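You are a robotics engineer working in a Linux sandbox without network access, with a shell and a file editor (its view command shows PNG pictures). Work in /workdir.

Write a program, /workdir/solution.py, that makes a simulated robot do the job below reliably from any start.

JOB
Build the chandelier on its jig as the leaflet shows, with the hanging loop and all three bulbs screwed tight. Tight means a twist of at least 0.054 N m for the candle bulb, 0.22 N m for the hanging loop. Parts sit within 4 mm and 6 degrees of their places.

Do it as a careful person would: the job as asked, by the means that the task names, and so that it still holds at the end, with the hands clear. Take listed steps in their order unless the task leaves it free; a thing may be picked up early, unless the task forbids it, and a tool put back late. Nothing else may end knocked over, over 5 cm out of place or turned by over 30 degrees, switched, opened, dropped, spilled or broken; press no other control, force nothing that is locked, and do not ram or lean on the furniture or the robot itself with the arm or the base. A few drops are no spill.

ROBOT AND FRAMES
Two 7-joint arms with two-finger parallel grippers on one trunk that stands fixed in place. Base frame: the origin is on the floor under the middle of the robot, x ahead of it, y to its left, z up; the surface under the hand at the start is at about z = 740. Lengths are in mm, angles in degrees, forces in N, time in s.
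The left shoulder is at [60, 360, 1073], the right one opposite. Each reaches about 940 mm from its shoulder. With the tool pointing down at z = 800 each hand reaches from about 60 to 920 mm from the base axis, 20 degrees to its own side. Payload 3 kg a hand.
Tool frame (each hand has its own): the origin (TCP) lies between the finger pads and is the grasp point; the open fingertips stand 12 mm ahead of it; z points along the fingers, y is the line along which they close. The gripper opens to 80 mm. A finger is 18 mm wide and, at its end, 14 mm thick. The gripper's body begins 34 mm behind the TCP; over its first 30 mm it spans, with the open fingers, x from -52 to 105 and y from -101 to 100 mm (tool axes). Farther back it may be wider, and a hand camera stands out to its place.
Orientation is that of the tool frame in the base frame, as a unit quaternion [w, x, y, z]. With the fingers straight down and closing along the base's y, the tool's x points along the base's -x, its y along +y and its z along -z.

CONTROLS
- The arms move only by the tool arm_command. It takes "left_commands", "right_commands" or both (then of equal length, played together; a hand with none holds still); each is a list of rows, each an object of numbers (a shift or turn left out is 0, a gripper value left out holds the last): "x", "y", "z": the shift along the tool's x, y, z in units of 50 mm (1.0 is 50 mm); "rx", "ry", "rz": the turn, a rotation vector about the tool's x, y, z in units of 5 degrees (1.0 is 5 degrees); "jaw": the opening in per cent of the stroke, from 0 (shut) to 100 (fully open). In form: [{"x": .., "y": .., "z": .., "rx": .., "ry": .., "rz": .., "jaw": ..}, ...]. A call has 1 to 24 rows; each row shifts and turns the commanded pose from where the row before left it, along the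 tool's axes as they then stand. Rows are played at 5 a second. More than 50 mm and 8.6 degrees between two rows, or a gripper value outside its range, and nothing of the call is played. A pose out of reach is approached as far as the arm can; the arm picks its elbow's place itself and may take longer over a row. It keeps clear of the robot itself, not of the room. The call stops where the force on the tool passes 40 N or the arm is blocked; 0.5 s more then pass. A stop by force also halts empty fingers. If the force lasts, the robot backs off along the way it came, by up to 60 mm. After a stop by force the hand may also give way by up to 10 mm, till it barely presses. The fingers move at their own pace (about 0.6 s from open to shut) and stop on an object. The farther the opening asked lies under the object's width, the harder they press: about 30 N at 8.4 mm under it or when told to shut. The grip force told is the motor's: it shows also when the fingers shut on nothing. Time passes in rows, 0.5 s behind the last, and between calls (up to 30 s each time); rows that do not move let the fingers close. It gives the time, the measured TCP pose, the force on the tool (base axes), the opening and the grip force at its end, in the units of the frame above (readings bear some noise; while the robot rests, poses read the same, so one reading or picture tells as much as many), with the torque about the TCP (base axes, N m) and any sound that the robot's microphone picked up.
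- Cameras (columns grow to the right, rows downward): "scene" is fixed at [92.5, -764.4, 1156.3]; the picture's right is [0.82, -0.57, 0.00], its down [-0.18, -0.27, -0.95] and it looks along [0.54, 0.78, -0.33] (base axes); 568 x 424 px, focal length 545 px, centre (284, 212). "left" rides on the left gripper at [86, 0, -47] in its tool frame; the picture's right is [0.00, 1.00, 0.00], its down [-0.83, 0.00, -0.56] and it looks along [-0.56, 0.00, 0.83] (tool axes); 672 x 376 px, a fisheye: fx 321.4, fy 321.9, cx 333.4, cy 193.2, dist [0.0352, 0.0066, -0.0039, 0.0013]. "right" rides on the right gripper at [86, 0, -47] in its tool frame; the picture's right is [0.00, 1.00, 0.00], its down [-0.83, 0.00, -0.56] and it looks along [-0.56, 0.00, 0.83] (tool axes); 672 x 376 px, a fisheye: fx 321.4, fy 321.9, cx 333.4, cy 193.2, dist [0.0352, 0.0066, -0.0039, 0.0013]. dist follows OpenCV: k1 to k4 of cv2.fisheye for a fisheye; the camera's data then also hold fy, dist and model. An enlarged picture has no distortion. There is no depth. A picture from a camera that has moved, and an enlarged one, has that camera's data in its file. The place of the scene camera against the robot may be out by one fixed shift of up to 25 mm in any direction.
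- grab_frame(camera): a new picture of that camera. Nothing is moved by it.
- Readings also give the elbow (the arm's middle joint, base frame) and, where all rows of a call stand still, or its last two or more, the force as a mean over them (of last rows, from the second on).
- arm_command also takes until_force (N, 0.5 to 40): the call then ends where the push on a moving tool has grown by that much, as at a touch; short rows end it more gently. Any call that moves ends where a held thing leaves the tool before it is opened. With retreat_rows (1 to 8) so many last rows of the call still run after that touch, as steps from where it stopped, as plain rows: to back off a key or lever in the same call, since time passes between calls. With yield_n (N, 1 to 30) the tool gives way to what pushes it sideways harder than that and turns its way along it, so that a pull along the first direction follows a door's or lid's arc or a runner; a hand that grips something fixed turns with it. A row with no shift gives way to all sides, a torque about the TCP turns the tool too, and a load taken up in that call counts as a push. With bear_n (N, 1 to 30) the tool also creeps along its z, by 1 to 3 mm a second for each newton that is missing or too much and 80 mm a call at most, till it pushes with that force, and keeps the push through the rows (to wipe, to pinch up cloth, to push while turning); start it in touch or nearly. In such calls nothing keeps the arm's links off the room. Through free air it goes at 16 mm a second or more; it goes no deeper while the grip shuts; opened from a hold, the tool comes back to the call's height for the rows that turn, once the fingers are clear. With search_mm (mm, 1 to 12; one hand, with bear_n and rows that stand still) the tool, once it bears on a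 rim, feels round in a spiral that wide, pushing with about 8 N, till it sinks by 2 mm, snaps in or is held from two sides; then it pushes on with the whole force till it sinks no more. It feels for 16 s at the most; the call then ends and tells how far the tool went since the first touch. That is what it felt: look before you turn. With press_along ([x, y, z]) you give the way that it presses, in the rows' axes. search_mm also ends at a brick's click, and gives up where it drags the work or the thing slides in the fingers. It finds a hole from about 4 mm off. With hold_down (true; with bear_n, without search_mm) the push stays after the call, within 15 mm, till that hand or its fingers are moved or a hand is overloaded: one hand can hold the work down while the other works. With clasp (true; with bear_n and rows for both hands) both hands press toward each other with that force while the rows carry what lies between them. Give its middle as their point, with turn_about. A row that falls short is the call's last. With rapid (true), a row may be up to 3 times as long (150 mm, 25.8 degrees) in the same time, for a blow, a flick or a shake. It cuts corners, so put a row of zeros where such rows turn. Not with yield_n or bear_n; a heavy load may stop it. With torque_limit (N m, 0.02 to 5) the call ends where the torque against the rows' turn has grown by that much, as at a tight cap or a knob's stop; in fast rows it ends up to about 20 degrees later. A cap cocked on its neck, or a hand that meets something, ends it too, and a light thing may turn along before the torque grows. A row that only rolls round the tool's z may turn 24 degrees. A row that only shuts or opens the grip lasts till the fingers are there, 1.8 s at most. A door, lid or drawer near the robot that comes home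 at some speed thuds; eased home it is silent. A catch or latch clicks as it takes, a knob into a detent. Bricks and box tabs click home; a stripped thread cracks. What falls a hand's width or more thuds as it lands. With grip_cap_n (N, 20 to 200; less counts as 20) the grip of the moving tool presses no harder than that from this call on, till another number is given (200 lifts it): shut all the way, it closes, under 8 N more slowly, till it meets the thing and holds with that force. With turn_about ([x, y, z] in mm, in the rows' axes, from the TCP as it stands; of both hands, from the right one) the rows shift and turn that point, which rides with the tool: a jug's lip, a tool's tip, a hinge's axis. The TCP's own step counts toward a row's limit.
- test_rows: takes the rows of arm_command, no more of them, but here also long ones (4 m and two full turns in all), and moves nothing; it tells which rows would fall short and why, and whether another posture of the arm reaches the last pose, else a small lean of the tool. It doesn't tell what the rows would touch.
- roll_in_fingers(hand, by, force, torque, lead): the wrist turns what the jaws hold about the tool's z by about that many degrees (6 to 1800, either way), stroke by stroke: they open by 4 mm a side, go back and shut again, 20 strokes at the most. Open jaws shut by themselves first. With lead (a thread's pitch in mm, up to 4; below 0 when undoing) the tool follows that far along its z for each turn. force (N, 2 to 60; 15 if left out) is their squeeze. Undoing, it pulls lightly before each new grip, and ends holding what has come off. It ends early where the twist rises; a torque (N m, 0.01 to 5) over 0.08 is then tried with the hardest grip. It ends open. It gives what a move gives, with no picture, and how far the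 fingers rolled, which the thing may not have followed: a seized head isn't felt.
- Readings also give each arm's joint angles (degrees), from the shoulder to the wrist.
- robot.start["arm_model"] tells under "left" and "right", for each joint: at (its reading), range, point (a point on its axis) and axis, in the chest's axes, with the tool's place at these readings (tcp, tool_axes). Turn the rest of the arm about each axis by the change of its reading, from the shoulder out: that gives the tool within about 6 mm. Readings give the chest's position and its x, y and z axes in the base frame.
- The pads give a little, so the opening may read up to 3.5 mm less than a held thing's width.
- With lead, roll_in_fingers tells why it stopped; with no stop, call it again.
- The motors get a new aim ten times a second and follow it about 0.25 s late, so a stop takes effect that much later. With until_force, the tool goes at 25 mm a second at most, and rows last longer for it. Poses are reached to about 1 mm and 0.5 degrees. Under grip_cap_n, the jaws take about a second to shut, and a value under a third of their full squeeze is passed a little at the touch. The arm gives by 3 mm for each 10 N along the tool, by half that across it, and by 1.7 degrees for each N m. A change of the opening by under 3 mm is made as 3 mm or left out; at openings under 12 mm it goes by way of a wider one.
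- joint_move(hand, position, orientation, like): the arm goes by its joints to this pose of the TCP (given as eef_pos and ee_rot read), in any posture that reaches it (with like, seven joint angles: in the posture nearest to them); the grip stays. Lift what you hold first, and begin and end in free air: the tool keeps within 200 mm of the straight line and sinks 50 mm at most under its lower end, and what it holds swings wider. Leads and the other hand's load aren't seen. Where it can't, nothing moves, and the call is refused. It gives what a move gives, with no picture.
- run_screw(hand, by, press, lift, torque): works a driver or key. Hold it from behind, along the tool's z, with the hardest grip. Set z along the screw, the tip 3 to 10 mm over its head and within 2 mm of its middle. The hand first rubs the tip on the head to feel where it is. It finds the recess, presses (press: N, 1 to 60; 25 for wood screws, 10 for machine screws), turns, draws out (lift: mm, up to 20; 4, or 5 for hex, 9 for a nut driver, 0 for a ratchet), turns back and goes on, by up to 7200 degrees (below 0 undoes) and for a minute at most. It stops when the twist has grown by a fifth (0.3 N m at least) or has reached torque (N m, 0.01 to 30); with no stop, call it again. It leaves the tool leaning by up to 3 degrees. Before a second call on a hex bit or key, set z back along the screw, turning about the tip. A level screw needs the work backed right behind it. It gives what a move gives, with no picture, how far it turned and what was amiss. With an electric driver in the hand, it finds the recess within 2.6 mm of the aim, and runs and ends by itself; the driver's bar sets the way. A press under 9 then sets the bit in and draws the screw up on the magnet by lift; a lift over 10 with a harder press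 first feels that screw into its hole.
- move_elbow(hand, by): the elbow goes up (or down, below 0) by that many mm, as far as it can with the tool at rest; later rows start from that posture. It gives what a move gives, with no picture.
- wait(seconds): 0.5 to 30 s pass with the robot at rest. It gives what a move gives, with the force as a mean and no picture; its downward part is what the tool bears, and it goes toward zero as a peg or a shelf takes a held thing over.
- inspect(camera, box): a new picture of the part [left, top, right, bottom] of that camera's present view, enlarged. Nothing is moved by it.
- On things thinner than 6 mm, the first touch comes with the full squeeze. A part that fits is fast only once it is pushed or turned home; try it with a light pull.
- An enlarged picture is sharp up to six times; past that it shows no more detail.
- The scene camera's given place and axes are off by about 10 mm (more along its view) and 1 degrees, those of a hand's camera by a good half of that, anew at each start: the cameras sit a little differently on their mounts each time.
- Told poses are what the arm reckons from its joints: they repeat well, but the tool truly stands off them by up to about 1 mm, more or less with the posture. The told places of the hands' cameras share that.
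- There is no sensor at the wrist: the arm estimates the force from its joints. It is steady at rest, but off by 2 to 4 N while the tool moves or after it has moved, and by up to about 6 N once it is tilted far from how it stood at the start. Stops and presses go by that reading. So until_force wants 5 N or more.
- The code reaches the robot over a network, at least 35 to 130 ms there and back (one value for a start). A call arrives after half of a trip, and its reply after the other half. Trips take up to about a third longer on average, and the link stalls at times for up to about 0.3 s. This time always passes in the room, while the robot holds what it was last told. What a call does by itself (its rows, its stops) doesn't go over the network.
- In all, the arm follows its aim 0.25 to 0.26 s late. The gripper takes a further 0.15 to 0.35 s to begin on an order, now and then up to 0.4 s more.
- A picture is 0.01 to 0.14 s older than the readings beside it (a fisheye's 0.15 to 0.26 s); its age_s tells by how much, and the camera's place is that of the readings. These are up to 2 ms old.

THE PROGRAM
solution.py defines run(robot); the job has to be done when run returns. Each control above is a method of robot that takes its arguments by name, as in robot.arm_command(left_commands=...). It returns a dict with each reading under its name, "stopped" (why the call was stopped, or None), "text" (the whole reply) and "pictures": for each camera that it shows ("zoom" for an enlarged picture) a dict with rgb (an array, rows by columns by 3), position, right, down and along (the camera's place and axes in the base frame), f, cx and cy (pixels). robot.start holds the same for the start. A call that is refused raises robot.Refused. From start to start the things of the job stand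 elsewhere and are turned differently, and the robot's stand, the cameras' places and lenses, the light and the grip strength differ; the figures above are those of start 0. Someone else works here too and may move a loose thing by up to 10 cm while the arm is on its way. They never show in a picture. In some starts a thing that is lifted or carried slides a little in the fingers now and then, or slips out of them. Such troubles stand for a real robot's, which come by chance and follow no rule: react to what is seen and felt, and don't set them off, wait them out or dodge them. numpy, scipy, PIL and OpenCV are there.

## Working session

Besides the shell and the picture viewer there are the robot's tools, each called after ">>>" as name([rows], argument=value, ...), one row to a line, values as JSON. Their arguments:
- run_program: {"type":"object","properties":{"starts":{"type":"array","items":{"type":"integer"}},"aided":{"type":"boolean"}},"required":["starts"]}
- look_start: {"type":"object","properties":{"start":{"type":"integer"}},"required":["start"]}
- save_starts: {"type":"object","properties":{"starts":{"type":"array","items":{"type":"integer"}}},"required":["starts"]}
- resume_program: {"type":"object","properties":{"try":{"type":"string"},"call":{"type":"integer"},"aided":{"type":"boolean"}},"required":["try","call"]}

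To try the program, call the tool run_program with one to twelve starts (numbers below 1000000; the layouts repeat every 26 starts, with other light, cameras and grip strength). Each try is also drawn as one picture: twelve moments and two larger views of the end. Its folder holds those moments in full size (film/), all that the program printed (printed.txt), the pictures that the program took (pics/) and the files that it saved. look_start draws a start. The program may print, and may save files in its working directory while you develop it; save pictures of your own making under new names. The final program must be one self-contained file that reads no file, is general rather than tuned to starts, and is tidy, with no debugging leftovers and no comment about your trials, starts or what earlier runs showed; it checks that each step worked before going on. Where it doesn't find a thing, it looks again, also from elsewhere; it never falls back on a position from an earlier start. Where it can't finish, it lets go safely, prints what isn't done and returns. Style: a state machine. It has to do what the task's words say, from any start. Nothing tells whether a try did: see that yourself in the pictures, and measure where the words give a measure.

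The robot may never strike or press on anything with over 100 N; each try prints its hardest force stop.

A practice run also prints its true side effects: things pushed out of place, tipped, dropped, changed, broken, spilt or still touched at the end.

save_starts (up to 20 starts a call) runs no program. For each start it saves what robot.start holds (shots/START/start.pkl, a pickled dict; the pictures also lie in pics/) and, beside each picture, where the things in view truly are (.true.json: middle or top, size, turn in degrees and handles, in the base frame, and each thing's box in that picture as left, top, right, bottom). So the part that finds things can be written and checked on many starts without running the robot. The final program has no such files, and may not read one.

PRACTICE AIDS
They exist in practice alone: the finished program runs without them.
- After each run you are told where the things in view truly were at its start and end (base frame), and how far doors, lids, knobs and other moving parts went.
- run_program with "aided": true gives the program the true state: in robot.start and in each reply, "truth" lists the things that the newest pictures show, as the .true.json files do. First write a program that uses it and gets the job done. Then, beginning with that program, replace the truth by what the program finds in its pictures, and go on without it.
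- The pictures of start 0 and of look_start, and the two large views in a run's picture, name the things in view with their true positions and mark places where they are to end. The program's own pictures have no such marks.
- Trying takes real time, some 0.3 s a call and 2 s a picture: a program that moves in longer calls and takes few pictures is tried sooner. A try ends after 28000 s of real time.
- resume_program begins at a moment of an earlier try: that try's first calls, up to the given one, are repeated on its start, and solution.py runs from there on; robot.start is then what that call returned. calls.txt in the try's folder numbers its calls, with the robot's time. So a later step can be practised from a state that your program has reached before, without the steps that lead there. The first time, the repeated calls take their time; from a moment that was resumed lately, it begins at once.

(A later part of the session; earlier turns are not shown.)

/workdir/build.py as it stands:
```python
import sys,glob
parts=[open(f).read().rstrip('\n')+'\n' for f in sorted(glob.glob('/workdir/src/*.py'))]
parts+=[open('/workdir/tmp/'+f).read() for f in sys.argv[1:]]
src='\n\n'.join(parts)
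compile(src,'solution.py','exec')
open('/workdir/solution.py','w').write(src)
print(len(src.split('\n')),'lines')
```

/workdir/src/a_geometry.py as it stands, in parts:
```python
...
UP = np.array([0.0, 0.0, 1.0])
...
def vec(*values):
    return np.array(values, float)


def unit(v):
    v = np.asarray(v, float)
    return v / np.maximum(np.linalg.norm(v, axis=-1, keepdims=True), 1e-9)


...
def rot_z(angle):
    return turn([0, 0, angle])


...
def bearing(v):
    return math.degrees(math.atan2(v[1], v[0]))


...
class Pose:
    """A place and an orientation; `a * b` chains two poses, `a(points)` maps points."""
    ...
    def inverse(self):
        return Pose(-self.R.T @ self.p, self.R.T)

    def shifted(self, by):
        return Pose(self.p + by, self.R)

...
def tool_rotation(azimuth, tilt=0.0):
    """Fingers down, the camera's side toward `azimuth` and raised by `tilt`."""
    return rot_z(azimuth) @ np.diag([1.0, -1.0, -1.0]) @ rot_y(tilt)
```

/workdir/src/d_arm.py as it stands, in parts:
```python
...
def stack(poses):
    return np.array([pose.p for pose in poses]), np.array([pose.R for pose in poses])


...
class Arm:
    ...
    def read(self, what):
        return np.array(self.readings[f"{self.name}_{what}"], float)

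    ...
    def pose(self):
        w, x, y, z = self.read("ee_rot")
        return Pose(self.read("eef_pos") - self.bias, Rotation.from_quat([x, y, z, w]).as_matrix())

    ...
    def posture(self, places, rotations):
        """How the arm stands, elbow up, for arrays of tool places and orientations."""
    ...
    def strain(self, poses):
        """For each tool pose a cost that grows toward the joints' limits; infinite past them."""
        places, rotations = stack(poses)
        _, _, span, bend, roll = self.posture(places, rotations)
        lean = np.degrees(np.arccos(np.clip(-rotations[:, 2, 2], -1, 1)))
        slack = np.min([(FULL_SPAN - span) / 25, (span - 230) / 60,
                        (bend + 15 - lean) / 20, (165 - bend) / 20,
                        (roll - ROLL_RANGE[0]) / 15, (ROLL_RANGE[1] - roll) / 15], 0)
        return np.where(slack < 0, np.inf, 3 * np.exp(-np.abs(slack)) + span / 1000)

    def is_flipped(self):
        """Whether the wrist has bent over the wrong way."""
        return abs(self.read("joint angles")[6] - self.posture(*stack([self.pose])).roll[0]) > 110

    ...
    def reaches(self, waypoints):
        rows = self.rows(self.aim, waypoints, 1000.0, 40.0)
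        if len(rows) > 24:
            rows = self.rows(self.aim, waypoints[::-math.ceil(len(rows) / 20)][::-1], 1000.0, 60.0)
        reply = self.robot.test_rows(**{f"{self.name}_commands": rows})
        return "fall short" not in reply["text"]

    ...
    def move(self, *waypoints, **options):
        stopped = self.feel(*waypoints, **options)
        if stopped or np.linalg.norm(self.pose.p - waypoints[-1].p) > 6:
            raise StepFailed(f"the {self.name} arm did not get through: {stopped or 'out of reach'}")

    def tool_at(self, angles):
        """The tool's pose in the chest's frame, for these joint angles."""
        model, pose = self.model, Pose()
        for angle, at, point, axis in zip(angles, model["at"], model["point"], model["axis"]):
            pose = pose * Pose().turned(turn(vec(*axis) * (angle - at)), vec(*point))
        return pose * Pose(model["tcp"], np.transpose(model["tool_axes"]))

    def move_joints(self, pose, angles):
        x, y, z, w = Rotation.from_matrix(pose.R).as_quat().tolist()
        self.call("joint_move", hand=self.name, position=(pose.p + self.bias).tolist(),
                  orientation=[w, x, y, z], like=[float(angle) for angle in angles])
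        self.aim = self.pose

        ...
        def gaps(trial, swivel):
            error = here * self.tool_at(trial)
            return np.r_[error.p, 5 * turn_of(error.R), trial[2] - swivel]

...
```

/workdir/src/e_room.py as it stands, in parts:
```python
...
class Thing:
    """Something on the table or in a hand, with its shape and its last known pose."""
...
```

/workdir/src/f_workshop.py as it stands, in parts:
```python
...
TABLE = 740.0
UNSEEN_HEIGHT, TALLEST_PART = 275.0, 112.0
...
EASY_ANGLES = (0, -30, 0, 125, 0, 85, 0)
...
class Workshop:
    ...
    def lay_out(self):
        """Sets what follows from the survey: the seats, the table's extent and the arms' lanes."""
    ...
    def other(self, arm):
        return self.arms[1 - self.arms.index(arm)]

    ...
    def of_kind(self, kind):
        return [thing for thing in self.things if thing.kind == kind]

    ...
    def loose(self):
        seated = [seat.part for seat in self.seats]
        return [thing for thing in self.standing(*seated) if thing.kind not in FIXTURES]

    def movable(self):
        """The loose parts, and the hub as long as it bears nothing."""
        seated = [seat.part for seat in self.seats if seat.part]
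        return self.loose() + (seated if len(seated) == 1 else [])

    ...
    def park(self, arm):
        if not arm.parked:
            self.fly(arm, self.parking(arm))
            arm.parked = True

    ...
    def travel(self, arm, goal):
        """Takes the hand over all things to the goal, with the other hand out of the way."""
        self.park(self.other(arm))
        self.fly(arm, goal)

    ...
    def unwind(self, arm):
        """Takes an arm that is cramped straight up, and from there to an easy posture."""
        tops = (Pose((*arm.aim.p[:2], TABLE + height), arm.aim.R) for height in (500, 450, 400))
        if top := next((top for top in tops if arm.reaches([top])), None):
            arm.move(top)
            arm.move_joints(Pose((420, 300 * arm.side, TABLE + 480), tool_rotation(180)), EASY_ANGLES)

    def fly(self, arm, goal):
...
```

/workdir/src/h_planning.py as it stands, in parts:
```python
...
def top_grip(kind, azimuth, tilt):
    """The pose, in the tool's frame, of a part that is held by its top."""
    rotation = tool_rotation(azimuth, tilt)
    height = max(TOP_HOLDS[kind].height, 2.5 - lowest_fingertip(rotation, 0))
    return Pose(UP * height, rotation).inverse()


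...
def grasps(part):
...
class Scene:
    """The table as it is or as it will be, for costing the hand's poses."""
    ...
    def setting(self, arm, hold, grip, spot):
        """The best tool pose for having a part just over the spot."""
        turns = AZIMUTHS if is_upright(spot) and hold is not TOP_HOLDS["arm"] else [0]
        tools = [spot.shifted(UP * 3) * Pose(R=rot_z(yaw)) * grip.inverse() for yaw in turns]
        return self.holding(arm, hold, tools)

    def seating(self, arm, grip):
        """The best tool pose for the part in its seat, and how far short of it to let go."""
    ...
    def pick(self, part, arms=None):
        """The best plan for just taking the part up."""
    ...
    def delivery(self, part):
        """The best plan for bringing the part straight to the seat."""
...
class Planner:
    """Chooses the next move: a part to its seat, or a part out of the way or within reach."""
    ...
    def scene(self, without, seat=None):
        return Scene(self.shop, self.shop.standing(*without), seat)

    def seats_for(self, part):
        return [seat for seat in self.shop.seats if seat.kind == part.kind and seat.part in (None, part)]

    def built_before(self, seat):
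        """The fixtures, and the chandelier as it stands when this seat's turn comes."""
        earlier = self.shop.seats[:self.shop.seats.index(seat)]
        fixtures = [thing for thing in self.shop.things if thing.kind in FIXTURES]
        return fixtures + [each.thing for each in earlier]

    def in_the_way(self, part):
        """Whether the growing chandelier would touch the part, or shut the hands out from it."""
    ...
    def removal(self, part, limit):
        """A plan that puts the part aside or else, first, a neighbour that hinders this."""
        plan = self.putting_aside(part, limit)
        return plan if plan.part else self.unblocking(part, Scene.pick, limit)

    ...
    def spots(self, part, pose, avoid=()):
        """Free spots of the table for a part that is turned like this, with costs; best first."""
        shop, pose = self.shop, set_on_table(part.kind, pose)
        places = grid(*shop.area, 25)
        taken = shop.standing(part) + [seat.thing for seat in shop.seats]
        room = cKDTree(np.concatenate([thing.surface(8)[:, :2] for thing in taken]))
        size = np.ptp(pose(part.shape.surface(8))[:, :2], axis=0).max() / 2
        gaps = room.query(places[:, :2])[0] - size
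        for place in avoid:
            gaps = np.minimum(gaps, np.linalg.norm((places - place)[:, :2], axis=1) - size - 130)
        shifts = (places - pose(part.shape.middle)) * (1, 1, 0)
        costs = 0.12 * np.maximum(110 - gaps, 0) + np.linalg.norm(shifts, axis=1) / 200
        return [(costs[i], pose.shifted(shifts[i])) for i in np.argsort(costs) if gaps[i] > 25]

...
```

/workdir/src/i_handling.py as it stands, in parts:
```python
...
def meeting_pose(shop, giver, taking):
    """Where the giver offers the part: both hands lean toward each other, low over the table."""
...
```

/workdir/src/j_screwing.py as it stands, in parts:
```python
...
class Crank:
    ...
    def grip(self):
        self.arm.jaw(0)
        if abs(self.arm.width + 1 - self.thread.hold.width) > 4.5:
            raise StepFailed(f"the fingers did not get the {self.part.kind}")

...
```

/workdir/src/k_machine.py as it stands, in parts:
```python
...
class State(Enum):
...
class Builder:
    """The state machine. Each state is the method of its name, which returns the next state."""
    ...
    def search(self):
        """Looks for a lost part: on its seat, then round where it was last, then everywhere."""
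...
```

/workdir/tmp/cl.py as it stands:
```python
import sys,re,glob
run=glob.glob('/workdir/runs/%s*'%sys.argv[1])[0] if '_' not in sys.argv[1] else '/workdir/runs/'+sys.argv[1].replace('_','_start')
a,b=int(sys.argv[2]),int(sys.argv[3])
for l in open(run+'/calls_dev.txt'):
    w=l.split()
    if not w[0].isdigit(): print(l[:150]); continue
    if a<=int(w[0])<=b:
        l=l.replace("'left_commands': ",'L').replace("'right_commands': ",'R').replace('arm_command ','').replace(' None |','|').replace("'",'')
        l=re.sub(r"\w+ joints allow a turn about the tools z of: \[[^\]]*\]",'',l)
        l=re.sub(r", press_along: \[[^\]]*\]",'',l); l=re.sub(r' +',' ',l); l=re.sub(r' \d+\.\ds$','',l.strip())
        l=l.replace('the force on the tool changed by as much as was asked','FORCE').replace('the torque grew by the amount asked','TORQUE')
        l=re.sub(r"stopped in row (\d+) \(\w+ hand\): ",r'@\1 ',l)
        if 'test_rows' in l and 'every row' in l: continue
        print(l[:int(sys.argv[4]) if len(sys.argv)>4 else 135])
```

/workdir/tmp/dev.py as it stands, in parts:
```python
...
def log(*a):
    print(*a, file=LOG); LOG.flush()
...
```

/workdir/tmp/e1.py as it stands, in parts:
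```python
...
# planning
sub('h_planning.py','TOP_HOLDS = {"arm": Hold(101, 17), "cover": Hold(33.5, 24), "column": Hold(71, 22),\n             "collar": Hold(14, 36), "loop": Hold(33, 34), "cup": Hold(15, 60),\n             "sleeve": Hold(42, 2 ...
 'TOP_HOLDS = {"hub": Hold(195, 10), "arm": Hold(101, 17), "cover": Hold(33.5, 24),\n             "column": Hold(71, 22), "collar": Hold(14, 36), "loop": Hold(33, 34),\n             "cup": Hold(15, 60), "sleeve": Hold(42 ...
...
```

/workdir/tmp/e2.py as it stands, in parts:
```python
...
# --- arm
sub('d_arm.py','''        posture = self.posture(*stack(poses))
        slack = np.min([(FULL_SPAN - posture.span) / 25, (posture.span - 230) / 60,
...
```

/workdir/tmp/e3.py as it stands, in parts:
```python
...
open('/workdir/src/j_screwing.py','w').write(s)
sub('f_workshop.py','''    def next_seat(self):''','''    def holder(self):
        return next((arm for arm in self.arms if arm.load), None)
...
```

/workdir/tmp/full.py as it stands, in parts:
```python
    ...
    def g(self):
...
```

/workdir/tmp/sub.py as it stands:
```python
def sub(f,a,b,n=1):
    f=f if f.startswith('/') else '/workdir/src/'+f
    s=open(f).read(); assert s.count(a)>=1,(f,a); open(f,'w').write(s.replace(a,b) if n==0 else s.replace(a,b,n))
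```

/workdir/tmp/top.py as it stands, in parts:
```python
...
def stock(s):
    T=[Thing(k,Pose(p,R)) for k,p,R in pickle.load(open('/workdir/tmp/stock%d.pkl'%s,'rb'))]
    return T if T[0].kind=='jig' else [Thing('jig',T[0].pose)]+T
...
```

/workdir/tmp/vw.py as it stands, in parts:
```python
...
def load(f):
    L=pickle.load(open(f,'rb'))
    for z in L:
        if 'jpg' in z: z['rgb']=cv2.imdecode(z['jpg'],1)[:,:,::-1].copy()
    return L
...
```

```bash
cd /workdir/tmp; python3 - <<'E'
from sub import sub
sub('d_arm.py','''        _, _, span, bend, roll = self.posture(places, rotations)
        lean = np.degrees(np.arccos(np.clip(-rotations[:, 2, 2], -1, 1)))
''','''        wrist, _, span, bend, roll = self.posture(places, rotations)
        sideways = (unit(np.cross(UP, wrist - self.shoulder)) * rotations[:, :, 2]).sum(1)
        least_bend = np.minimum(90 * np.abs(sideways) - 15, 35)
''')
sub('d_arm.py','(bend + 15 - lean) / 20','(bend - least_bend) / 20')
E
cat > q6.py <<'E'
from p1 import *
shop=Workshop(Fake); shop.things=stock(10); shop.jig=shop.things[0]; shop.lay_out(); P=Planner(shop)
part=shop.of_kind('loop')[0]; hub=shop.of_kind('hub')[0]
print(P.in_the_way(part))
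_p=P.putting_aside
def pa(t,limit,avoid=()):
    r=_p(t,limit,avoid); print('aside',t.kind,limit,r.cost); return r
P.putting_aside=pa
print(P.removal(part,120).cost)
print(P.scene([part,hub]).pick(part).cost, P.scene([part]+shop.movable()).pick(part).cost, P.scene([hub]).pick(hub).cost)
E
python3 q6.py & python3 p1.py 16 16 | head -1; wait
```

```text
True
aside loop 120 inf
aside shade 120 inf
aside hub 120 inf
inf
inf 55.91460935000891 0.9400611567222495
16 OK 16s worst 5 (shadeR10:13) (hubL0:11) (cupR10:19) (bulbR0:17) (sleeveL0:17) (shadeR45:23) hubL:1 armL30:9 armL:2 armL:2 covR45:14 colR:3 colR:3 (loopR0:18) looR:4 cupR:7 cupL:3 cupR10:6 sleR10:3 sleL10:5 sleL30:9 (bulbR19:35) bulL:7 bulR:8 bulR:8 shaR10:3 shaR:1 shaR10:4Traceback (most recent call last):
  File "/workdir/tmp/p1.py", line 21, in <module>
    for s in sys.argv[1:]: sim(int(s),len(sys.argv)==2)
                           ~~~^^^^^^^^^^^^^^^^^^^^^^^^^
  File "/workdir/tmp/p1.py", line 19, in sim
    print(s,'OK %.0fs worst %.0f'%(time.time()-t0,worst),' '.join(out),flush=True); return shop
    ~~~~~^^^^^^^^^^^^^^^^^^^^^^^^^^^^^^^^^^^^^^^^^^^^^^^^^^^^^^^^^^^^^^^^^^^^^^^^^
BrokenPipeError: [Errno 32] Broken pipe
Exception ignored on flushing sys.stdout:
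BrokenPipeError: [Errno 32] Broken pipe
```

```bash
cd /workdir/tmp; cat > q6.py <<'E'
from p1 import *
shop=Workshop(Fake); shop.things=stock(10); shop.jig=shop.things[0]; shop.lay_out(); P=Planner(shop)
part=shop.of_kind('loop')[0]; hub=shop.of_kind('hub')[0]
print(shop.area)
sp=P.spots(hub,hub.pose,[part.pose.p]); print(len(sp),[(round(c,1),s.p) for c,s in sp[:5]])
seat=shop.seats[0]; now=P.scene([hub])
others=[t for t in shop.loose()]
later=Scene(shop,P.built_before(seat)+others,seat)
for c,s in sp[:6]:
  for arm in shop.arms:
    plan=now.pick(hub,[arm]); grip=plan.tool.inverse()*hub.pose
    print(s.p,arm.name,plan.cost,now.setting(arm,plan.hold,grip,s).cost,later.delivery(Thing('hub',s)).cost,later.pick(Thing('hub',s)).cost,later.seating(arm,top_grip('hub',0,0)).cost)
print(P.seats_for(hub),P.moves[hub])
E
python3 q6.py
```

```text
[[ 532.29  912.73]
 [-259.83  447.05]]
4 [(np.float64(10.5), array([ 907.29, -184.83,  710.  ])), (np.float64(10.7), array([ 907.29, -159.83,  710.  ])), (np.float64(11.5), array([ 882.29, -184.83,  710.  ])), (np.float64(11.7), array([ 907.29, -134.83,  710.  ]))]
[ 907.29 -184.83  710.  ] left 0.9400611567222495 inf 7.871852146465249 6.207946352164618 0.9236932408731809
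[ 907.29 -184.83  710.  ] right 2.7813564324233466 inf 7.871852146465249 6.207946352164618 inf
[ 907.29 -159.83  710.  ] left 0.9400611567222495 inf 8.202733817882566 6.611748582159673 0.9236932408731809
[ 907.29 -159.83  710.  ] right 2.7813564324233466 inf 8.202733817882566 6.611748582159673 inf
[ 882.29 -184.83  710.  ] left 0.9400611567222495 inf 5.822162044687673 4.614185590428834 0.9236932408731809
[ 882.29 -184.83  710.  ] right 2.7813564324233466 inf 5.822162044687673 4.614185590428834 inf
[ 907.29 -134.83  710.  ] left 0.9400611567222495 inf 8.673170478288547 7.190720262450219 0.9236932408731809
[ 907.29 -134.83  710.  ] right 2.7813564324233466 inf 8.673170478288547 7.190720262450219 inf
[<lib.Seat object at 0x7f48785ac590>] 0
```

```bash
cd /workdir/tmp; python3 - <<'E'
from sub import sub
sub('h_planning.py','if gaps[i] > 25]','if gaps[i] > 12]')
E
timeout 500 python3 p1.py 10
```

```text
   cup [648.49 247.21 739.79] left az 170 tilt 0 -> left [532.17 440.17 740.  ] cost 16.6 1.2s
   hub [710.   99.8 740. ] left az -0 tilt 0 -> left [582.29 140.17 710.  ] cost 15.7 1.2s
   shade [899.81  82.35 739.89] left az -20 tilt 45 -> left [582.16 290.17 740.  ] cost 24.6 1.3s
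   bulb [937.73 171.14 759.87] left az -23 tilt 30 -> left [639.68 471.18 760.04] cost 39.8 1.5s
   loop [802.89  58.68 755.22] left az 125 tilt 19 -> left [678.44 -96.   756.78] cost 79.1 1.9s
   hub [582.29 140.17 710.  ] left az -0 tilt 0 -> left az -0 tilt 0 cost 1.7 0.2s
   arm [719.94 309.98 748.03] left az 90 tilt 20 -> left az -90 tilt 20 cost 8.2 0.6s
   arm [719.94 379.71 748.02] left az 90 tilt 0 -> left az 30 tilt 0 cost 2.2 0.2s
   arm [719.8  449.23 747.96] left az 90 tilt 0 -> left az 150 tilt 0 cost 3.2 0.1s
   cover [569.82 -81.89 739.66] left az -30 tilt 45 -> left az 80 tilt 45 cost 13.6 0.2s
   column [812.32  -4.52 739.86] right az -120 tilt 20 -> right az -140 tilt 20 cost 8.8 0.2s
   collar [ 545.29 -210.61  739.91] right az 140 tilt 10 -> right az 30 tilt 10 cost 4.4 0.2s
   loop [678.44 -96.   756.78] right az -28 tilt 0 -> left az -130 tilt 10 cost 9.1 0.2s
   cup [554.66  44.51 739.67] left az -20 tilt 45 -> left az -90 tilt 45 cost 17.1 0.5s
   cup [532.17 440.17 740.  ] left az 160 tilt 0 -> left az 120 tilt 0 cost 3.7 0.3s
   cup [598.16 371.91 739.93] left az 40 tilt 10 -> left az 20 tilt 10 cost 5.9 0.2s
   sleeve [736.2  230.58 740.07] left az 60 tilt 10 -> left az 150 tilt 10 cost 6.7 0.5s
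   sleeve [541.53 199.91 739.99] left az -140 tilt 0 -> left az 100 tilt 0 cost 3.4 0.3s
   sleeve [507.29 252.03 740.05] right az -120 tilt 10 -> right az -150 tilt 10 cost 4.5 0.2s
   bulb [ 863.4  -259.06  760.86] right az 118 tilt 12 -> left az 30 tilt 10 cost 17.9 0.3s
   bulb [639.68 471.18 760.04] left az 77 tilt 0 -> right az 30 tilt 10 cost 20.8 0.3s
   shade [ 649.71 -230.72  740.01] right az 160 tilt 0 -> right [532.16 190.17 740.  ] cost 12.0 0.8s
   bulb [ 690.53 -284.83  759.51] right az 144 tilt 17 -> left az 120 tilt 10 cost 20.8 0.2s
   shade [532.16 190.17 740.  ] left az 160 tilt 20 -> left az -10 tilt 20 cost 4.8 0.5s
   shade [582.16 290.17 740.  ] left az 160 tilt 0 -> left az 120 tilt 0 cost 1.7 0.3s
   shade [ 811.97 -109.8   739.9 ] right az -160 tilt 10 -> right az -150 tilt 10 cost 3.4 0.2s
10 OK 14s worst 2 (cupL0:16) (hubL0:15) (shadeL45:24) (bulbL30:39) (loopL19:79) hubL:1 armL20:8 armL:2 armL:3 covL45:13 colR20:8 colR10:4 looR:9 cupL45:17 cupL:3 cupL10:5 sleL10:6 sleL:3 sleR10:4 bulR12:17 bulL:20 (shadeR0:12) bulR17:20 shaL20:4 shaL:1 shaR10:3
```

```bash
cd /workdir/tmp; cat > q7.py <<'E'
from p1 import *
for s in (0,2,3,5,9,10,11,13,14,16,20):
    shop=Workshop(Fake); shop.things=stock(s); shop.jig=shop.things[0]; shop.lay_out()
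    for seat in shop.seats[1:14]:
        part=[x for x in shop.loose() if x.kind==seat.kind][0]; part.pose=seat.goal; seat.part=part; seat.done=True
    out=[]
    for giver in shop.arms:
        part=[x for x in shop.loose() if x.kind=='bulb'][0]; g=grasps(part)[0]; tool=g.tools[int(np.argmin(g.costs))]
        giver.load=part; giver.grip=tool.inverse()*part.pose
        taking=giver.grip*Pose(R=rot_z(bearing(giver.grip.R[2])))*g.grips[0].inverse()
        giver.readings[giver.name+'_grip_width']=10; shop.other(giver).readings[shop.other(giver).name+'_grip_width']=50
        try:
            m=meeting_pose(shop,giver,taking); out.append('%s %s bend %.0f/%.0f'%(giver.name,m.p.round(),giver.posture(*stack([m])).bend[0],shop.other(giver).posture(*stack([m*taking])).bend[0]))
        except StepFailed as e: out.append('NONE')
        giver.load=None
    print(s,shop.jig.pose.p.round(),out)
E
python3 q7.py; cd ..; python3 build.py dev.py full.py
```

```text
0 [560.  50. 740.] ['left [410. 200. 850.] bend 45/25', 'right [410. 200. 890.] bend 25/47']
2 [560. -50. 740.] ['left [ 410. -200.  890.] bend 25/46', 'right [ 410. -200.  850.] bend 44/26']
3 [660.  52. 740.] ['left [460. 202. 850.] bend 44/24', 'right [460. 202. 850.] bend 24/45']
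5 [660.   0. 740.] ['left [ 460. -150.  850.] bend 23/42', 'right [460. 150. 850.] bend 23/42']
9 [609. 100. 740.] ['left [409. 250. 850.] bend 47/26', 'right [409. 250. 850.] bend 25/49']
10 [710. 100. 740.] ['left [510. 250. 850.] bend 47/21', 'right [510. 250. 850.] bend 20/50']
11 [511. -98. 740.] ['left [ 361. -173.  850.] bend 24/47', 'right [361. -23. 850.] bend 33/29']
13 [509.  -1. 740.] ['left [359.  -1. 850.] bend 31/30', 'right [359.  -1. 850.] bend 31/30']
14 [560. -50. 740.] ['left [ 410. -200.  890.] bend 25/45', 'right [ 410. -200.  850.] bend 44/26']
16 [660. -50. 740.] ['left [ 460. -200.  850.] bend 24/46', 'right [ 460. -200.  850.] bend 44/24']
20 [561.   2. 740.] ['left [411. 152. 850.] bend 40/24', 'right [ 411. -148.  850.] bend 40/24']
2523 lines
```

```bash
cd /workdir/tmp; cat > q8.py <<'E'
import re,glob,sys
for d in sorted(glob.glob('/workdir/runs/%s*/'%sys.argv[1])):
    try: L=open(d+'dev.txt').read().split('\n'); C={int(l.split()[0]):l for l in open(d+'calls_dev.txt') if l.split()[0].isdigit()}
    except Exception: continue
    H=[(l.split()[1],int(l.split()[3])) for l in L if l.startswith('## ') and 'END' not in l]
    for (a,n),(b,m) in zip(H,H[1:]):
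        if a=='hand_over':
            out=[]; q3=0
            for k in range(n+1,m+1):
                l=C.get(k,''); mm=re.search(r' q \[([^\]]*)\]',l)
                if mm: q3=max(q3,abs(int(mm.group(1).split(',')[2])))
            for k in (m-3,m-2):
                l=C.get(k,''); mm=re.search(r' p (\[[^\]]*\]).* q (\[[^\]]*\])',l)
                if mm: out.append(('L' if 'left' in l[:60] else 'R')+re.sub(r'\.\d*| +(?= )','',mm.group(1))+mm.group(2))
            print(d.split('/')[3],n,'taker',*out[:1],'giver',*out[1:],'q3max',q3)
E
python3 q8.py 03
```

```text
034_start14 392 taker L[410 -30 907][36, 9, 5, 140, 104, 38, -142] giver R[410 -49 888][16, 6, 16, 148, 99, 42, -146] q3max 22
034_start14 788 taker L[409 55 874][31, 6, 5, 147, 93, 32, -138] giver R[410 25 848][43, 17, 2, 137, 104, 31, -143] q3max 28
034_start14 938 taker L[410 49 876][30, 7, 4, 147, 99, 38, -146] giver R[410 24 848][39, 17, 4, 138, 108, 35, -148] q3max 33
034_start14 1125 taker L[ 409 -126 929][4, 36, 34, 117, -103, -23, 48] giver L[ 409 -126 930][19, 32, 18, 118, -93, -30, 43] q3max 72
034_start14 1134 taker R[ 410 -158 871][13, 2, 5, 155, 86, 45, -148] giver L[ 409 -126 850][10, 44, 27, 123, -72, -25, 12] q3max 37
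034_start17 433 taker L[410 20 863][31, 11, 6, 143, 100, 38, -147] giver R[411 -1 849][26, 15, 14, 140, 104, 33, -148] q3max 28
034_start17 799 taker L[409 109 869][21, 4, 5, 152, 91, 40, -145] giver R[410 74 848][47, 21, 2, 130, 104, 27, -138] q3max 26
034_start17 932 taker L[410 102 876 ][24, 3, 5, 152, 89, 36, -141] giver R[411 73 849][46, 21, 2, 131, 106, 29, -140] q3max 22
034_start17 1190 taker L[410 -42 914][41, 8, 6, 138, 90, 27, -125] giver R[411 -75 889][25, 2, 8, 150, 90, 36, -139] q3max 8
034_start3 482 taker L[461 224 861][13, 13, -14, 146, 80, 65, -158] giver R[459 201 849][49, 36, 2, 108, 114, 36, -143] q3max 27
034_start3 881 taker L[460 232 871][7, 5, -1, 149, 69, 47, -143] giver R[460 202 849][50, 36, 5, 106, 91, 22, -120] q3max 21
034_start3 1040 taker R[461 170 875][48, 30, 5, 113, 86, 24, -117] giver L[460 200 850 ][10, 10, 0, 147, 78, 46, -147] q3max 6
034_start3 1271 taker L[463 234 872][9, 8, -7, 146, 69, 55, -145] giver R[459 202 849][50, 36, 4, 107, 98, 25, -124] q3max 26
```

```bash
cd /workdir/tmp; python3 - <<'E'
from sub import sub
sub('d_arm.py','''        places, rotations = stack(poses)
        wrist, _, span, bend, roll = self.posture(places, rotations)
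        sideways = (unit(np.cross(UP, wrist - self.shoulder)) * rotations[:, :, 2]).sum(1)
        least_bend = np.minimum(90 * np.abs(sideways) - 15, 35)
''','''        _, _, span, bend, roll = self.posture(*stack(poses))
''')
sub('d_arm.py','(bend - least_bend) / 20','(bend + 15) / 20')
E
cat > pq.py <<'E'
def _probe(self):
    shop=self.shop; L,R=shop.arms
    shop.things=[Thing(k,Pose(p,r)) for k,p,r in pickle.load(open('/workdir/runs/034_start14/stock.pkl','rb'))]; shop.jig=shop.things[0]; shop.lay_out()
    meet=L.tool_at([10,44,27,123,-72,-25,12]).shifted(vec(0,0,1073+50))
    for k in range(2):
        shop.travel(L,Pose((378,-285,880),tool_rotation(131)))
        try: shop.travel(L,meet); log('ok',L.read('joint angles'),L.is_flipped())
        except StepFailed as e: log('failed',e,L.read('joint angles'))
        if k==0: shop.park(L)
    L.move(L.aim.shifted(UP*150))
    L.move_joints(L.aim,[35,30,0,118,-87,-33,43]); log('forced',L.read('joint angles'),L.is_flipped())
    shop.park(L); log('parked',L.read('joint angles'),L.pose.p)
    shop.unwind(R); log('right',R.read('joint angles'),R.pose.p)
    return State.END
Builder.find_jig=_probe
E
cd ..; python3 build.py dev.py full.py pq.py
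```

```text
2537 lines
```

>>> run_program(starts=[14], aided=true)

```text
start 14: the program ran to its end; ended at 114 s after 222 calls; force stops 0; side effects: none; picture: runs/036_start14/film.png
truly, at the start (base frame, mm): chandelier arm middle [617.0, 160.0, 803.0], turned -180.0 degrees; brass cup middle [696.0, -37.0, 747.0], turned 73.0 degrees; candle sleeve middle [405.0, 36.0, 765.0], turned -25.0 degrees; glass shade middle [806.0, -192.0, 795.0], turned 102.0 degrees; chandelier arm middle [617.0, 230.0, 803.0], turned -180.0 degrees; brass cup middle [409.0, 127.0, 747.0], turned -160.0 degrees; candle sleeve middle [421.0, -35.0, 765.0], turned 38.0 degrees; glass shade middle [689.0, -235.0, 795.0], turned 114.0 degrees; chandelier arm middle [617.0, 300.0, 803.0], turned -180.0 degrees; brass cup middle [531.0, 406.0, 747.0], turned -119.0 degrees; candle sleeve middle [612.0, 382.0, 765.0], turned 128.0 degrees; glass shade middle [664.0, -333.0, 795.0], turned 90.0 degrees; hub cover middle [468.0, -285.0, 755.0], turned -93.0 degrees; stem column middle [565.0, -170.0, 777.0], turned 36.0 degrees; brass collar middle [372.0, -435.0, 752.0], turned -170.0 degrees; candle bulb middle [469.0, -468.0, 757.0], turned -75.0 degrees
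truly, at the end (base frame, mm): chandelier arm middle [617.0, 160.0, 803.0], turned -180.0 degrees; brass cup middle [696.0, -37.0, 747.0], turned 73.0 degrees; candle sleeve middle [405.0, 36.0, 765.0], turned -25.0 degrees; glass shade middle [806.0, -192.0, 795.0], turned 102.0 degrees; chandelier arm middle [617.0, 230.0, 803.0], turned -180.0 degrees; brass cup middle [409.0, 127.0, 747.0], turned -160.0 degrees; candle sleeve middle [421.0, -35.0, 765.0], turned 38.0 degrees; glass shade middle [689.0, -235.0, 795.0], turned 114.0 degrees; chandelier arm middle [617.0, 300.0, 803.0], turned -180.0 degrees; brass cup middle [531.0, 406.0, 747.0], turned -119.0 degrees; candle sleeve middle [612.0, 382.0, 765.0], turned 128.0 degrees; glass shade middle [664.0, -333.0, 795.0], turned 90.0 degrees; hub cover middle [468.0, -285.0, 755.0], turned -93.0 degrees; stem column middle [565.0, -170.0, 777.0], turned 36.0 degrees; brass collar middle [372.0, -435.0, 752.0], turned -170.0 degrees; candle bulb middle [469.0, -468.0, 757.0], turned -75.0 degrees
R 54 FIND_JIG  no way for the left arm
R 66 FIND_JIG  no way for the left arm
R 78 FIND_JIG  no way for the left arm
R 90 FIND_JIG  no way for the left arm
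R 102 FIND_JIG  no way for the left arm
R 114 FIND_JIG  no way for the left arm
R 126 FIND_JIG  no way for the left arm
R 138 FIND_JIG  no way for the left arm
R 150 FIND_JIG  no way for the left arm
R 162 FIND_JIG  no way for the left arm
R 174 FIND_JIG  no way for the left arm
While stopping: no way for the left arm.
While stopping: no way for the left arm.
While stopping: no way for the left arm.
Stopped: no way for the left arm. Not done: arm, arm, arm, cover, column, collar, loop, cup, cup, cup, sleeve, sleeve, sleeve, bulb, bulb, bulb, shade, shade, shade.
```

```bash
cd /workdir/tmp; cat ../runs/036_start14/dev.txt; python3 cl.py 036_14 0 100 400 | sed -E 's/like: \[[^]]*\]//; s/F \[.*None q/q/; s/position.*orientation: \[[^]]*\]//' | cut -c1-150
```

```text
ok [  50.6   18.4    1.9  126.5  103.3   27.  -132.1] False
ok [  50.6   18.4    2.   126.4  102.6   26.8 -131.5] False
forced [   8.1   23.8   33.7  105.  -131.2  -33.    89.5] True
## recover call 54 t 73.8  TROUBLE: no way for the left arm
## recover call 66 t 76.6  TROUBLE: no way for the left arm
## recover call 78 t 79.3  TROUBLE: no way for the left arm
## recover call 90 t 82.0  TROUBLE: no way for the left arm
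## recover call 102 t 84.7  TROUBLE: no way for the left arm
## recover call 114 t 87.4  TROUBLE: no way for the left arm
## recover call 126 t 90.1  TROUBLE: no way for the left arm
## recover call 138 t 92.8  TROUBLE: no way for the left arm
## recover call 150 t 95.5  TROUBLE: no way for the left arm
## recover call 162 t 98.2  TROUBLE: no way for the left arm
## recover call 174 t 100.9  TROUBLE: no way for the left arm
## give_up call 186 t 103.6  TROUBLE: no way for the left arm
## END 111.8 2.692040585
2 2.4 {R8} p [ 448.3 -377. 1094.6] q [0, -29, -2, 144, -1, 65, -2] e [-22, -362, 1389] |
3 4.5 {R7} p [ 399.8 -520.4 1080.1] q [-9, -32, -15, 148, -9, 64, -18] e [-43, -365, 1383] |
4 5.8 joint_move {hand: right, , } p [ 399.9 -520.5 1080.1] q [-25, -31, 0, 148, 0, 63, -25] e [-23, -321, 1386] |
5 7.6 {R6} p [ 399.9 -520.5 1080.2] q [-25, -31, 0, 148, 0, 63, -25] e [-23, -321, 1386] |
7 11.6 {L12} p [421.3 -40.7 966.8] q [23, 7, 25, 127, -4, 46, 25] e [149, 284, 1378] |
8 13.6 joint_move {hand: left, , } p [421.2 -40.8 966.9] q [34, 6, 15, 127, -2, 46
9 14.7 joint_move {hand: left, , } p [421.2 -40.7 966.8] q [40
10 17.6 {L11} p [ 378.2 -285.2 886.4] q [57, 42, 9, 84, -8, 54, 19] e [199, 125, 1252] |
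11 18.6 joint_move {hand: left, , } p [ 378.2 -284.9 886. ] F [-1.3 -0.9 -2.3] M [-0.14, -0.19, 0.16] w 80.0 0.1 None
12 20.5 {L6} p [ 378.2 -284.8 879.9] q [62, 42, 2, 84, -2, 53, 16] e [185, 116, 1250] |
14 22.5 {L6} p [ 394.6 -204.7 897. ] q [38, 27, 21, 119, 13, 16, -26] e [209, 205, 1319] |
15 23.7 joint_move {hand: left, , } p [ 394.7 -204.5 896.6] q [48, 26, 12, 118, 24, 17
16 24.9 joint_move {hand: left, , } p [ 394.6 -204. 896.7] q [58, 26,
17 26.7 {L6} p [ 411.6 -124.5 927.5] q [18, 18, 37, 127, 93, 18, -127] e [198, 264, 1353] |
18 28.0 joint_move {hand: left, , } p [ 411.6 -124.4 927.4] q [35, 16, 19, 128, 9
19 29.4 joint_move {hand: left, , } p [ 411.4 -124.6 927. ] q [51
20 31.2 {L6} p [ 411.9 -124.6 898.7] q [51, 18, 2, 126, 103, 27, -132] e [171, 221, 1347] |
22 34.4 {L8} p [408.5 43.4 959.2] q [43, -7, -3, 150, 62, 28, -76] e [94, 335, 1397] |
23 36.7 {L8} p [ 403.5 266.6 1033.2] q [12, -33, -2, 158, 16, 54, -24] e [-42, 384, 1382] |
24 38.8 {L7} p [ 399.4 419.8 1079.8] q [-7, -37, -3, 152, -2, 65, -9] e [-66, 349, 1374] |
25 40.6 {L6} p [ 399.6 419.7 1079.7] q [-7, -37, -3, 152, -2, 65, -9] e [-66, 349, 1374] |
27 44.2 {L10} p [ 392.8 199.8 1021.3] q [10, -29, 15, 155, 9, 54, 3] e [-28, 354, 1388] |
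28 46.8 {L10} p [385.1 -77. 943.9] q [21, 11, 32, 127, -8, 44, 24] e [164, 272, 1370] |
29 48.1 joint_move {hand: left, , } p [385.5 -76.5 944.4] q [36, 10, 17, 127, -4, 44, 21] e [151, 263, 1
30 49.6 joint_move {hand: left, , } p [385.4 -76.6 944. ] q [50, 9, 3, 127, 0, 44, 
31 52.0 {L9} p [ 378. -285.3 886.3] q [59, 42, 6, 84, -5, 54, 17] e [192, 121, 1252] |
32 53.0 joint_move {hand: left, , } p [ 377.9 -285. 886.1] F [ 0.6 -0.2 0.3] M [-0.14, 0.07, 0.13] w 80.0 0.1 None
33 54.8 {L6} p [ 377.7 -284.9 880.6] q [62, 42, 2, 84, -2, 54, 16] e [186, 117, 1250] |
35 57.0 {L6} p [ 395. -204.9 897.2] q [39, 27, 20, 118, 16, 16, -28] e [206, 203, 1319] |
36 58.1 joint_move {hand: left, , } p [ 395.5 -204.2 897.8] q [48, 26, 12, 118, 25, 
37 59.3 joint_move {hand: left, , } p [ 395. -203.9 897. ] q [57, 
38 61.1 {L6} p [ 411.5 -124.8 927.2] q [20, 18, 34, 127, 94, 18, -128] e [195, 261, 1353] |
39 62.6 joint_move {hand: left, , } p [ 411.6 -124.9 927.5] q [35, 16, 18, 127, 96
40 63.9 joint_move {hand: left, , } p [ 411.7 -124.3 927.2] q [51, 
41 65.7 {L6} p [ 411.5 -124.6 898.9] q [51, 18, 2, 126, 103, 27, -132] e [171, 221, 1347] |
42 67.9 {L4} p [ 411.3 -125.5 1047.8] q [50, 1, 2, 130, 76, 27, -101] e [114, 290, 1387] |
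43 73.8 joint_move {hand: left, , } p [ 411.8 -124.5 1047.8] q [8, 24, 34, 105, -131, -33, 90] e [242, 288, 1334] |
44 test_rows {L1} left hand would fall short: row 1 (row 1: joint 5, 6, 7 at its end (1 is at the shoulder); short by 149.0 mm and 0.0 degrees; anothe
45 test_rows {L1} left hand would fall short: row 1 (row 1: joint 5, 6, 7 at its end (1 is at the shoulder); short by 100.0 mm and 0.0 degrees; anothe
46 test_rows {L1} left hand would fall short: row 1 (row 1: joint 5, 6, 7 at its end (1 is at the shoulder); short by 50.0 mm and 0.0 degrees; another
47 test_rows {L24} left hand would fall short: row 5, 6, 7, 8, 9, 10, 11, 12, 13, 14, 15, 16, 17, 19, 21 (row 5: joint 6, 7 at its end (1 is at the sh
48 test_rows {L14} left hand would fall short: row 5, 6, 7, 8, 9, 10, 11, 12, 13, 14 (row 5: joint 6, 7 at its end (1 is at the shoulder); short by 47
49 test_rows {L15} left hand would fall short: row 5, 6, 7, 8, 9, 10, 11, 12, 13, 14, 15 (row 5: joint 6, 7 at its end (1 is at the shoulder); short b
50 test_rows {L18} left hand would fall short: row 3, 4, 5, 6, 7, 8, 9, 10, 11, 12, 13, 14, 15, 16, 17, 18 (row 3: joint 5, 6, 7 at its end (1 is at t
51 test_rows {L14} left hand would fall short: row 2, 3, 4, 5, 6, 7, 8, 9, 10, 11, 12, 13, 14 (row 2: joint 6, 7 at its end (1 is at the shoulder); sh
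52 test_rows {L14} left hand would fall short: row 5, 6, 7, 8, 9, 10, 11, 12, 13, 14 (row 5: joint 5, 6 at its end (1 is at the shoulder); short by 28
53 test_rows {L15} left hand would fall short: row 3, 4, 5, 6, 7, 8, 9, 10, 11, 12, 13, 14, 15 (row 3: joint 6, 7 at its end (1 is at the shoulder); s
54 test_rows {L15} left hand would fall short: row 3, 4, 5, 6, 7, 8, 9, 10, 11, 12, 13, 14, 15 (row 3: joint 6, 7 at its end (1 is at the shoulder); s
55 76.6 wait {seconds: 0.5} p [ 399.9 -519.9 1080.1] q [-25, -31, 0, 148, 0, 63, -25] e [-24, -321, 1386] |
56 test_rows {L1} left hand would fall short: row 1 (row 1: joint 5, 6, 7 at its end (1 is at the shoulder); short by 149.0 mm and 0.0 degrees; anothe
57 test_rows {L1} left hand would fall short: row 1 (row 1: joint 5, 6, 7 at its end (1 is at the shoulder); short by 100.0 mm and 0.0 degrees; anothe
58 test_rows {L1} left hand would fall short: row 1 (row 1: joint 5, 6, 7 at its end (1 is at the shoulder); short by 50.0 mm and 0.0 degrees; another
59 test_rows {L13} left hand would fall short: row 4, 5, 6, 7, 8, 9, 10 (row 4: joint 6, 7 at its end (1 is at the shoulder); short by 29.0 mm and 8.0
60 test_rows {L18} left hand would fall short: row 7, 8, 9, 10, 11, 12, 13, 14, 15 (row 7: joint 6, 7 at its end (1 is at the shoulder); short by 17.0
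61 test_rows {L23} left hand would fall short: row 10, 11, 12, 13, 14, 15, 16, 17, 18, 19, 20 (row 10: joint 6, 7 at its end (1 is at the shoulder); s
62 test_rows {L16} left hand would fall short: row 4, 5, 6, 7, 8, 9, 10 (row 4: joint 6, 7 at its end (1 is at the shoulder); short by 14.0 mm and 8.0
63 test_rows {L16} left hand would fall short: row 7, 8, 9, 10, 11, 12, 13 (row 7: joint 6, 7 at its end (1 is at the shoulder); short by 5.0 mm and 3
64 test_rows {L19} left hand would fall short: row 3, 4, 5, 6, 7, 8, 9, 10 (row 3: joint 6, 7 at its end (1 is at the shoulder); short by 7.0 mm and 3
65 test_rows {L19} left hand would fall short: row 6, 7, 8, 9, 10, 11, 12, 13, 14, 15, 16, 17 (row 6: joint 5, 6 at its end (1 is at the shoulder); sh
66 test_rows {L19} left hand would fall short: row 4, 5, 6, 7, 8, 9, 10, 11, 12, 13, 14, 15, 16, 17 (row 4: joint 6, 7 at its end (1 is at the shoulde
67 79.3 wait {seconds: 0.5} p [ 399.9 -519.9 1080.1] q [-25, -31, 0, 148, 0, 63, -25] e [-24, -321, 1386] |
68 test_rows {L1} left hand would fall short: row 1 (row 1: joint 5, 6, 7 at its end (1 is at the shoulder); short by 149.0 mm and 0.0 degrees; anothe
69 test_rows {L1} left hand would fall short: row 1 (row 1: joint 5, 6, 7 at its end (1 is at the shoulder); short by 100.0 mm and 0.0 degrees; anothe
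70 test_rows {L1} left hand would fall short: row 1 (row 1: joint 5, 6, 7 at its end (1 is at the shoulder); short by 50.0 mm and 0.0 degrees; another
71 test_rows {L13} left hand would fall short: row 4, 5, 6, 7, 8, 9, 10 (row 4: joint 6, 7 at its end (1 is at the shoulder); short by 29.0 mm and 8.0
72 test_rows {L18} left hand would fall short: row 7, 8, 9, 10, 11, 12, 13, 14, 15 (row 7: joint 6, 7 at its end (1 is at the shoulder); short by 17.0
73 test_rows {L23} left hand would fall short: row 10, 11, 12, 13, 14, 15, 16, 17, 18, 19, 20 (row 10: joint 6, 7 at its end (1 is at the shoulder); s
74 test_rows {L16} left hand would fall short: row 4, 5, 6, 7, 8, 9, 10 (row 4: joint 6, 7 at its end (1 is at the shoulder); short by 14.0 mm and 8.0
75 test_rows {L16} left hand would fall short: row 7, 8, 9, 10, 11, 12, 13 (row 7: joint 6, 7 at its end (1 is at the shoulder); short by 5.0 mm and 3
76 test_rows {L19} left hand would fall short: row 3, 4, 5, 6, 7, 8, 9, 10 (row 3: joint 6, 7 at its end (1 is at the shoulder); short by 7.0 mm and 3
77 test_rows {L19} left hand would fall short: row 6, 7, 8, 9, 10, 11, 12, 13, 14, 15, 16, 17 (row 6: joint 5, 6 at its end (1 is at the shoulder); sh
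78 test_rows {L19} left hand would fall short: row 4, 5, 6, 7, 8, 9, 10, 11, 12, 13, 14, 15, 16, 17 (row 4: joint 6, 7 at its end (1 is at the shoulde
79 82.0 wait {seconds: 0.5} p [ 399.9 -519.9 1080.1] q [-25, -31, 0, 148, 0, 63, -25] e [-24, -321, 1386] |
80 test_rows {L1} left hand would fall short: row 1 (row 1: joint 5, 6, 7 at its end (1 is at the shoulder); short by 149.0 mm and 0.0 degrees; anothe
81 test_rows {L1} left hand would fall short: row 1 (row 1: joint 5, 6, 7 at its end (1 is at the shoulder); short by 100.0 mm and 0.0 degrees; anothe
82 test_rows {L1} left hand would fall short: row 1 (row 1: joint 5, 6, 7 at its end (1 is at the shoulder); short by 50.0 mm and 0.0 degrees; another
83 test_rows {L13} left hand would fall short: row 4, 5, 6, 7, 8, 9, 10 (row 4: joint 6, 7 at its end (1 is at the shoulder); short by 29.0 mm and 8.0
84 test_rows {L18} left hand would fall short: row 7, 8, 9, 10, 11, 12, 13, 14, 15 (row 7: joint 6, 7 at its end (1 is at the shoulder); short by 17.0
85 test_rows {L23} left hand would fall short: row 10, 11, 12, 13, 14, 15, 16, 17, 18, 19, 20 (row 10: joint 6, 7 at its end (1 is at the shoulder); s
86 test_rows {L16} left hand would fall short: row 4, 5, 6, 7, 8, 9, 10 (row 4: joint 6, 7 at its end (1 is at the shoulder); short by 14.0 mm and 8.0
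87 test_rows {L16} left hand would fall short: row 7, 8, 9, 10, 11, 12, 13 (row 7: joint 6, 7 at its end (1 is at the shoulder); short by 5.0 mm and 3
88 test_rows {L19} left hand would fall short: row 3, 4, 5, 6, 7, 8, 9, 10 (row 3: joint 6, 7 at its end (1 is at the shoulder); short by 7.0 mm and 3
89 test_rows {L19} left hand would fall short: row 6, 7, 8, 9, 10, 11, 12, 13, 14, 15, 16, 17 (row 6: joint 5, 6 at its end (1 is at the shoulder); sh
90 test_rows {L19} left hand would fall short: row 4, 5, 6, 7, 8, 9, 10, 11, 12, 13, 14, 15, 16, 17 (row 4: joint 6, 7 at its end (1 is at the shoulde
91 84.7 wait {seconds: 0.5} p [ 399.9 -519.9 1080.1] q [-25, -31, 0, 148, 0, 63, -25] e [-24, -321, 1386] |
92 test_rows {L1} left hand would fall short: row 1 (row 1: joint 5, 6, 7 at its end (1 is at the shoulder); short by 149.0 mm and 0.0 degrees; anothe
93 test_rows {L1} left hand would fall short: row 1 (row 1: joint 5, 6, 7 at its end (1 is at the shoulder); short by 100.0 mm and 0.0 degrees; anothe
94 test_rows {L1} left hand would fall short: row 1 (row 1: joint 5, 6, 7 at its end (1 is at the shoulder); short by 50.0 mm and 0.0 degrees; another
95 test_rows {L13} left hand would fall short: row 4, 5, 6, 7, 8, 9, 10 (row 4: joint 6, 7 at its end (1 is at the shoulder); short by 29.0 mm and 8.0
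96 test_rows {L18} left hand would fall short: row 7, 8, 9, 10, 11, 12, 13, 14, 15 (row 7: joint 6, 7 at its end (1 is at the shoulder); short by 17.0
97 test_rows {L23} left hand would fall short: row 10, 11, 12, 13, 14, 15, 16, 17, 18, 19, 20 (row 10: joint 6, 7 at its end (1 is at the shoulder); s
98 test_rows {L16} left hand would fall short: row 4, 5, 6, 7, 8, 9, 10 (row 4: joint 6, 7 at its end (1 is at the shoulder); short by 14.0 mm and 8.0
99 test_rows {L16} left hand would fall short: row 7, 8, 9, 10, 11, 12, 13 (row 7: joint 6, 7 at its end (1 is at the shoulder); short by 5.0 mm and 3
100 test_rows {L19} left hand would fall short: row 3, 4, 5, 6, 7, 8, 9, 10 (row 3: joint 6, 7 at its end (1 is at the shoulder); short by 7.0 mm and 
```

```bash
cd /workdir/tmp; python3 - <<'E'
from sub import sub
sub('f_workshop.py','''        tops = (Pose((*arm.aim.p[:2], TABLE + height), arm.aim.R) for height in (500, 450, 400))
        if top := next((top for top in tops if arm.reaches([top])), None):
            arm.move(top)
            arm.move_joints(Pose((420, 300 * arm.side, TABLE + 480), tool_rotation(180)), EASY_ANGLES)
''','''        rest = Pose((420, 300 * arm.side, TABLE + 480), tool_rotation(180))
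        tops = (arm.aim.shifted(UP * rise) for rise in np.arange(rest.p[2] - arm.aim.p[2], 0, -40))
        if top := next((top for top in tops if arm.reaches([top])), None):
            arm.move(top)
        if arm.aim.p[2] > TABLE + UNSEEN_HEIGHT:
            arm.move_joints(rest, EASY_ANGLES)
''')
s=open('pq.py').read().replace("for k in range(2):","for k in range(1,2):"); open('pq.py','w').write(s)
E
cd ..; python3 build.py dev.py full.py pq.py
```

```text
2539 lines
```

>>> run_program(starts=[14], aided=true)

```text
start 14: the program ran to its end; ended at 52 s after 35 calls; force stops 0; side effects: none; picture: runs/037_start14/film.png
truly, at the start (base frame, mm): chandelier arm middle [617.0, 160.0, 803.0], turned -180.0 degrees; brass cup middle [696.0, -37.0, 747.0], turned 73.0 degrees; candle sleeve middle [405.0, 36.0, 765.0], turned -25.0 degrees; glass shade middle [806.0, -192.0, 795.0], turned 102.0 degrees; chandelier arm middle [617.0, 230.0, 803.0], turned -180.0 degrees; brass cup middle [409.0, 127.0, 747.0], turned -160.0 degrees; candle sleeve middle [421.0, -35.0, 765.0], turned 38.0 degrees; glass shade middle [689.0, -235.0, 795.0], turned 114.0 degrees; chandelier arm middle [617.0, 300.0, 803.0], turned -180.0 degrees; brass cup middle [531.0, 406.0, 747.0], turned -119.0 degrees; candle sleeve middle [612.0, 382.0, 765.0], turned 128.0 degrees; glass shade middle [664.0, -333.0, 795.0], turned 90.0 degrees; hub cover middle [468.0, -285.0, 755.0], turned -93.0 degrees; stem column middle [565.0, -170.0, 777.0], turned 36.0 degrees; brass collar middle [372.0, -435.0, 752.0], turned -170.0 degrees; candle bulb middle [469.0, -468.0, 757.0], turned -75.0 degrees
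truly, at the end (base frame, mm): chandelier arm middle [617.0, 160.0, 803.0], turned -180.0 degrees; brass cup middle [696.0, -37.0, 747.0], turned 73.0 degrees; candle sleeve middle [405.0, 36.0, 765.0], turned -25.0 degrees; glass shade middle [806.0, -192.0, 795.0], turned 102.0 degrees; chandelier arm middle [617.0, 230.0, 803.0], turned -180.0 degrees; brass cup middle [409.0, 127.0, 747.0], turned -160.0 degrees; candle sleeve middle [421.0, -35.0, 765.0], turned 38.0 degrees; glass shade middle [689.0, -235.0, 795.0], turned 114.0 degrees; chandelier arm middle [617.0, 300.0, 803.0], turned -180.0 degrees; brass cup middle [531.0, 406.0, 747.0], turned -119.0 degrees; candle sleeve middle [612.0, 382.0, 765.0], turned 128.0 degrees; glass shade middle [664.0, -333.0, 795.0], turned 90.0 degrees; hub cover middle [468.0, -285.0, 755.0], turned -93.0 degrees; stem column middle [565.0, -170.0, 777.0], turned 36.0 degrees; brass collar middle [372.0, -435.0, 752.0], turned -170.0 degrees; candle bulb middle [469.0, -468.0, 757.0], turned -75.0 degrees
```

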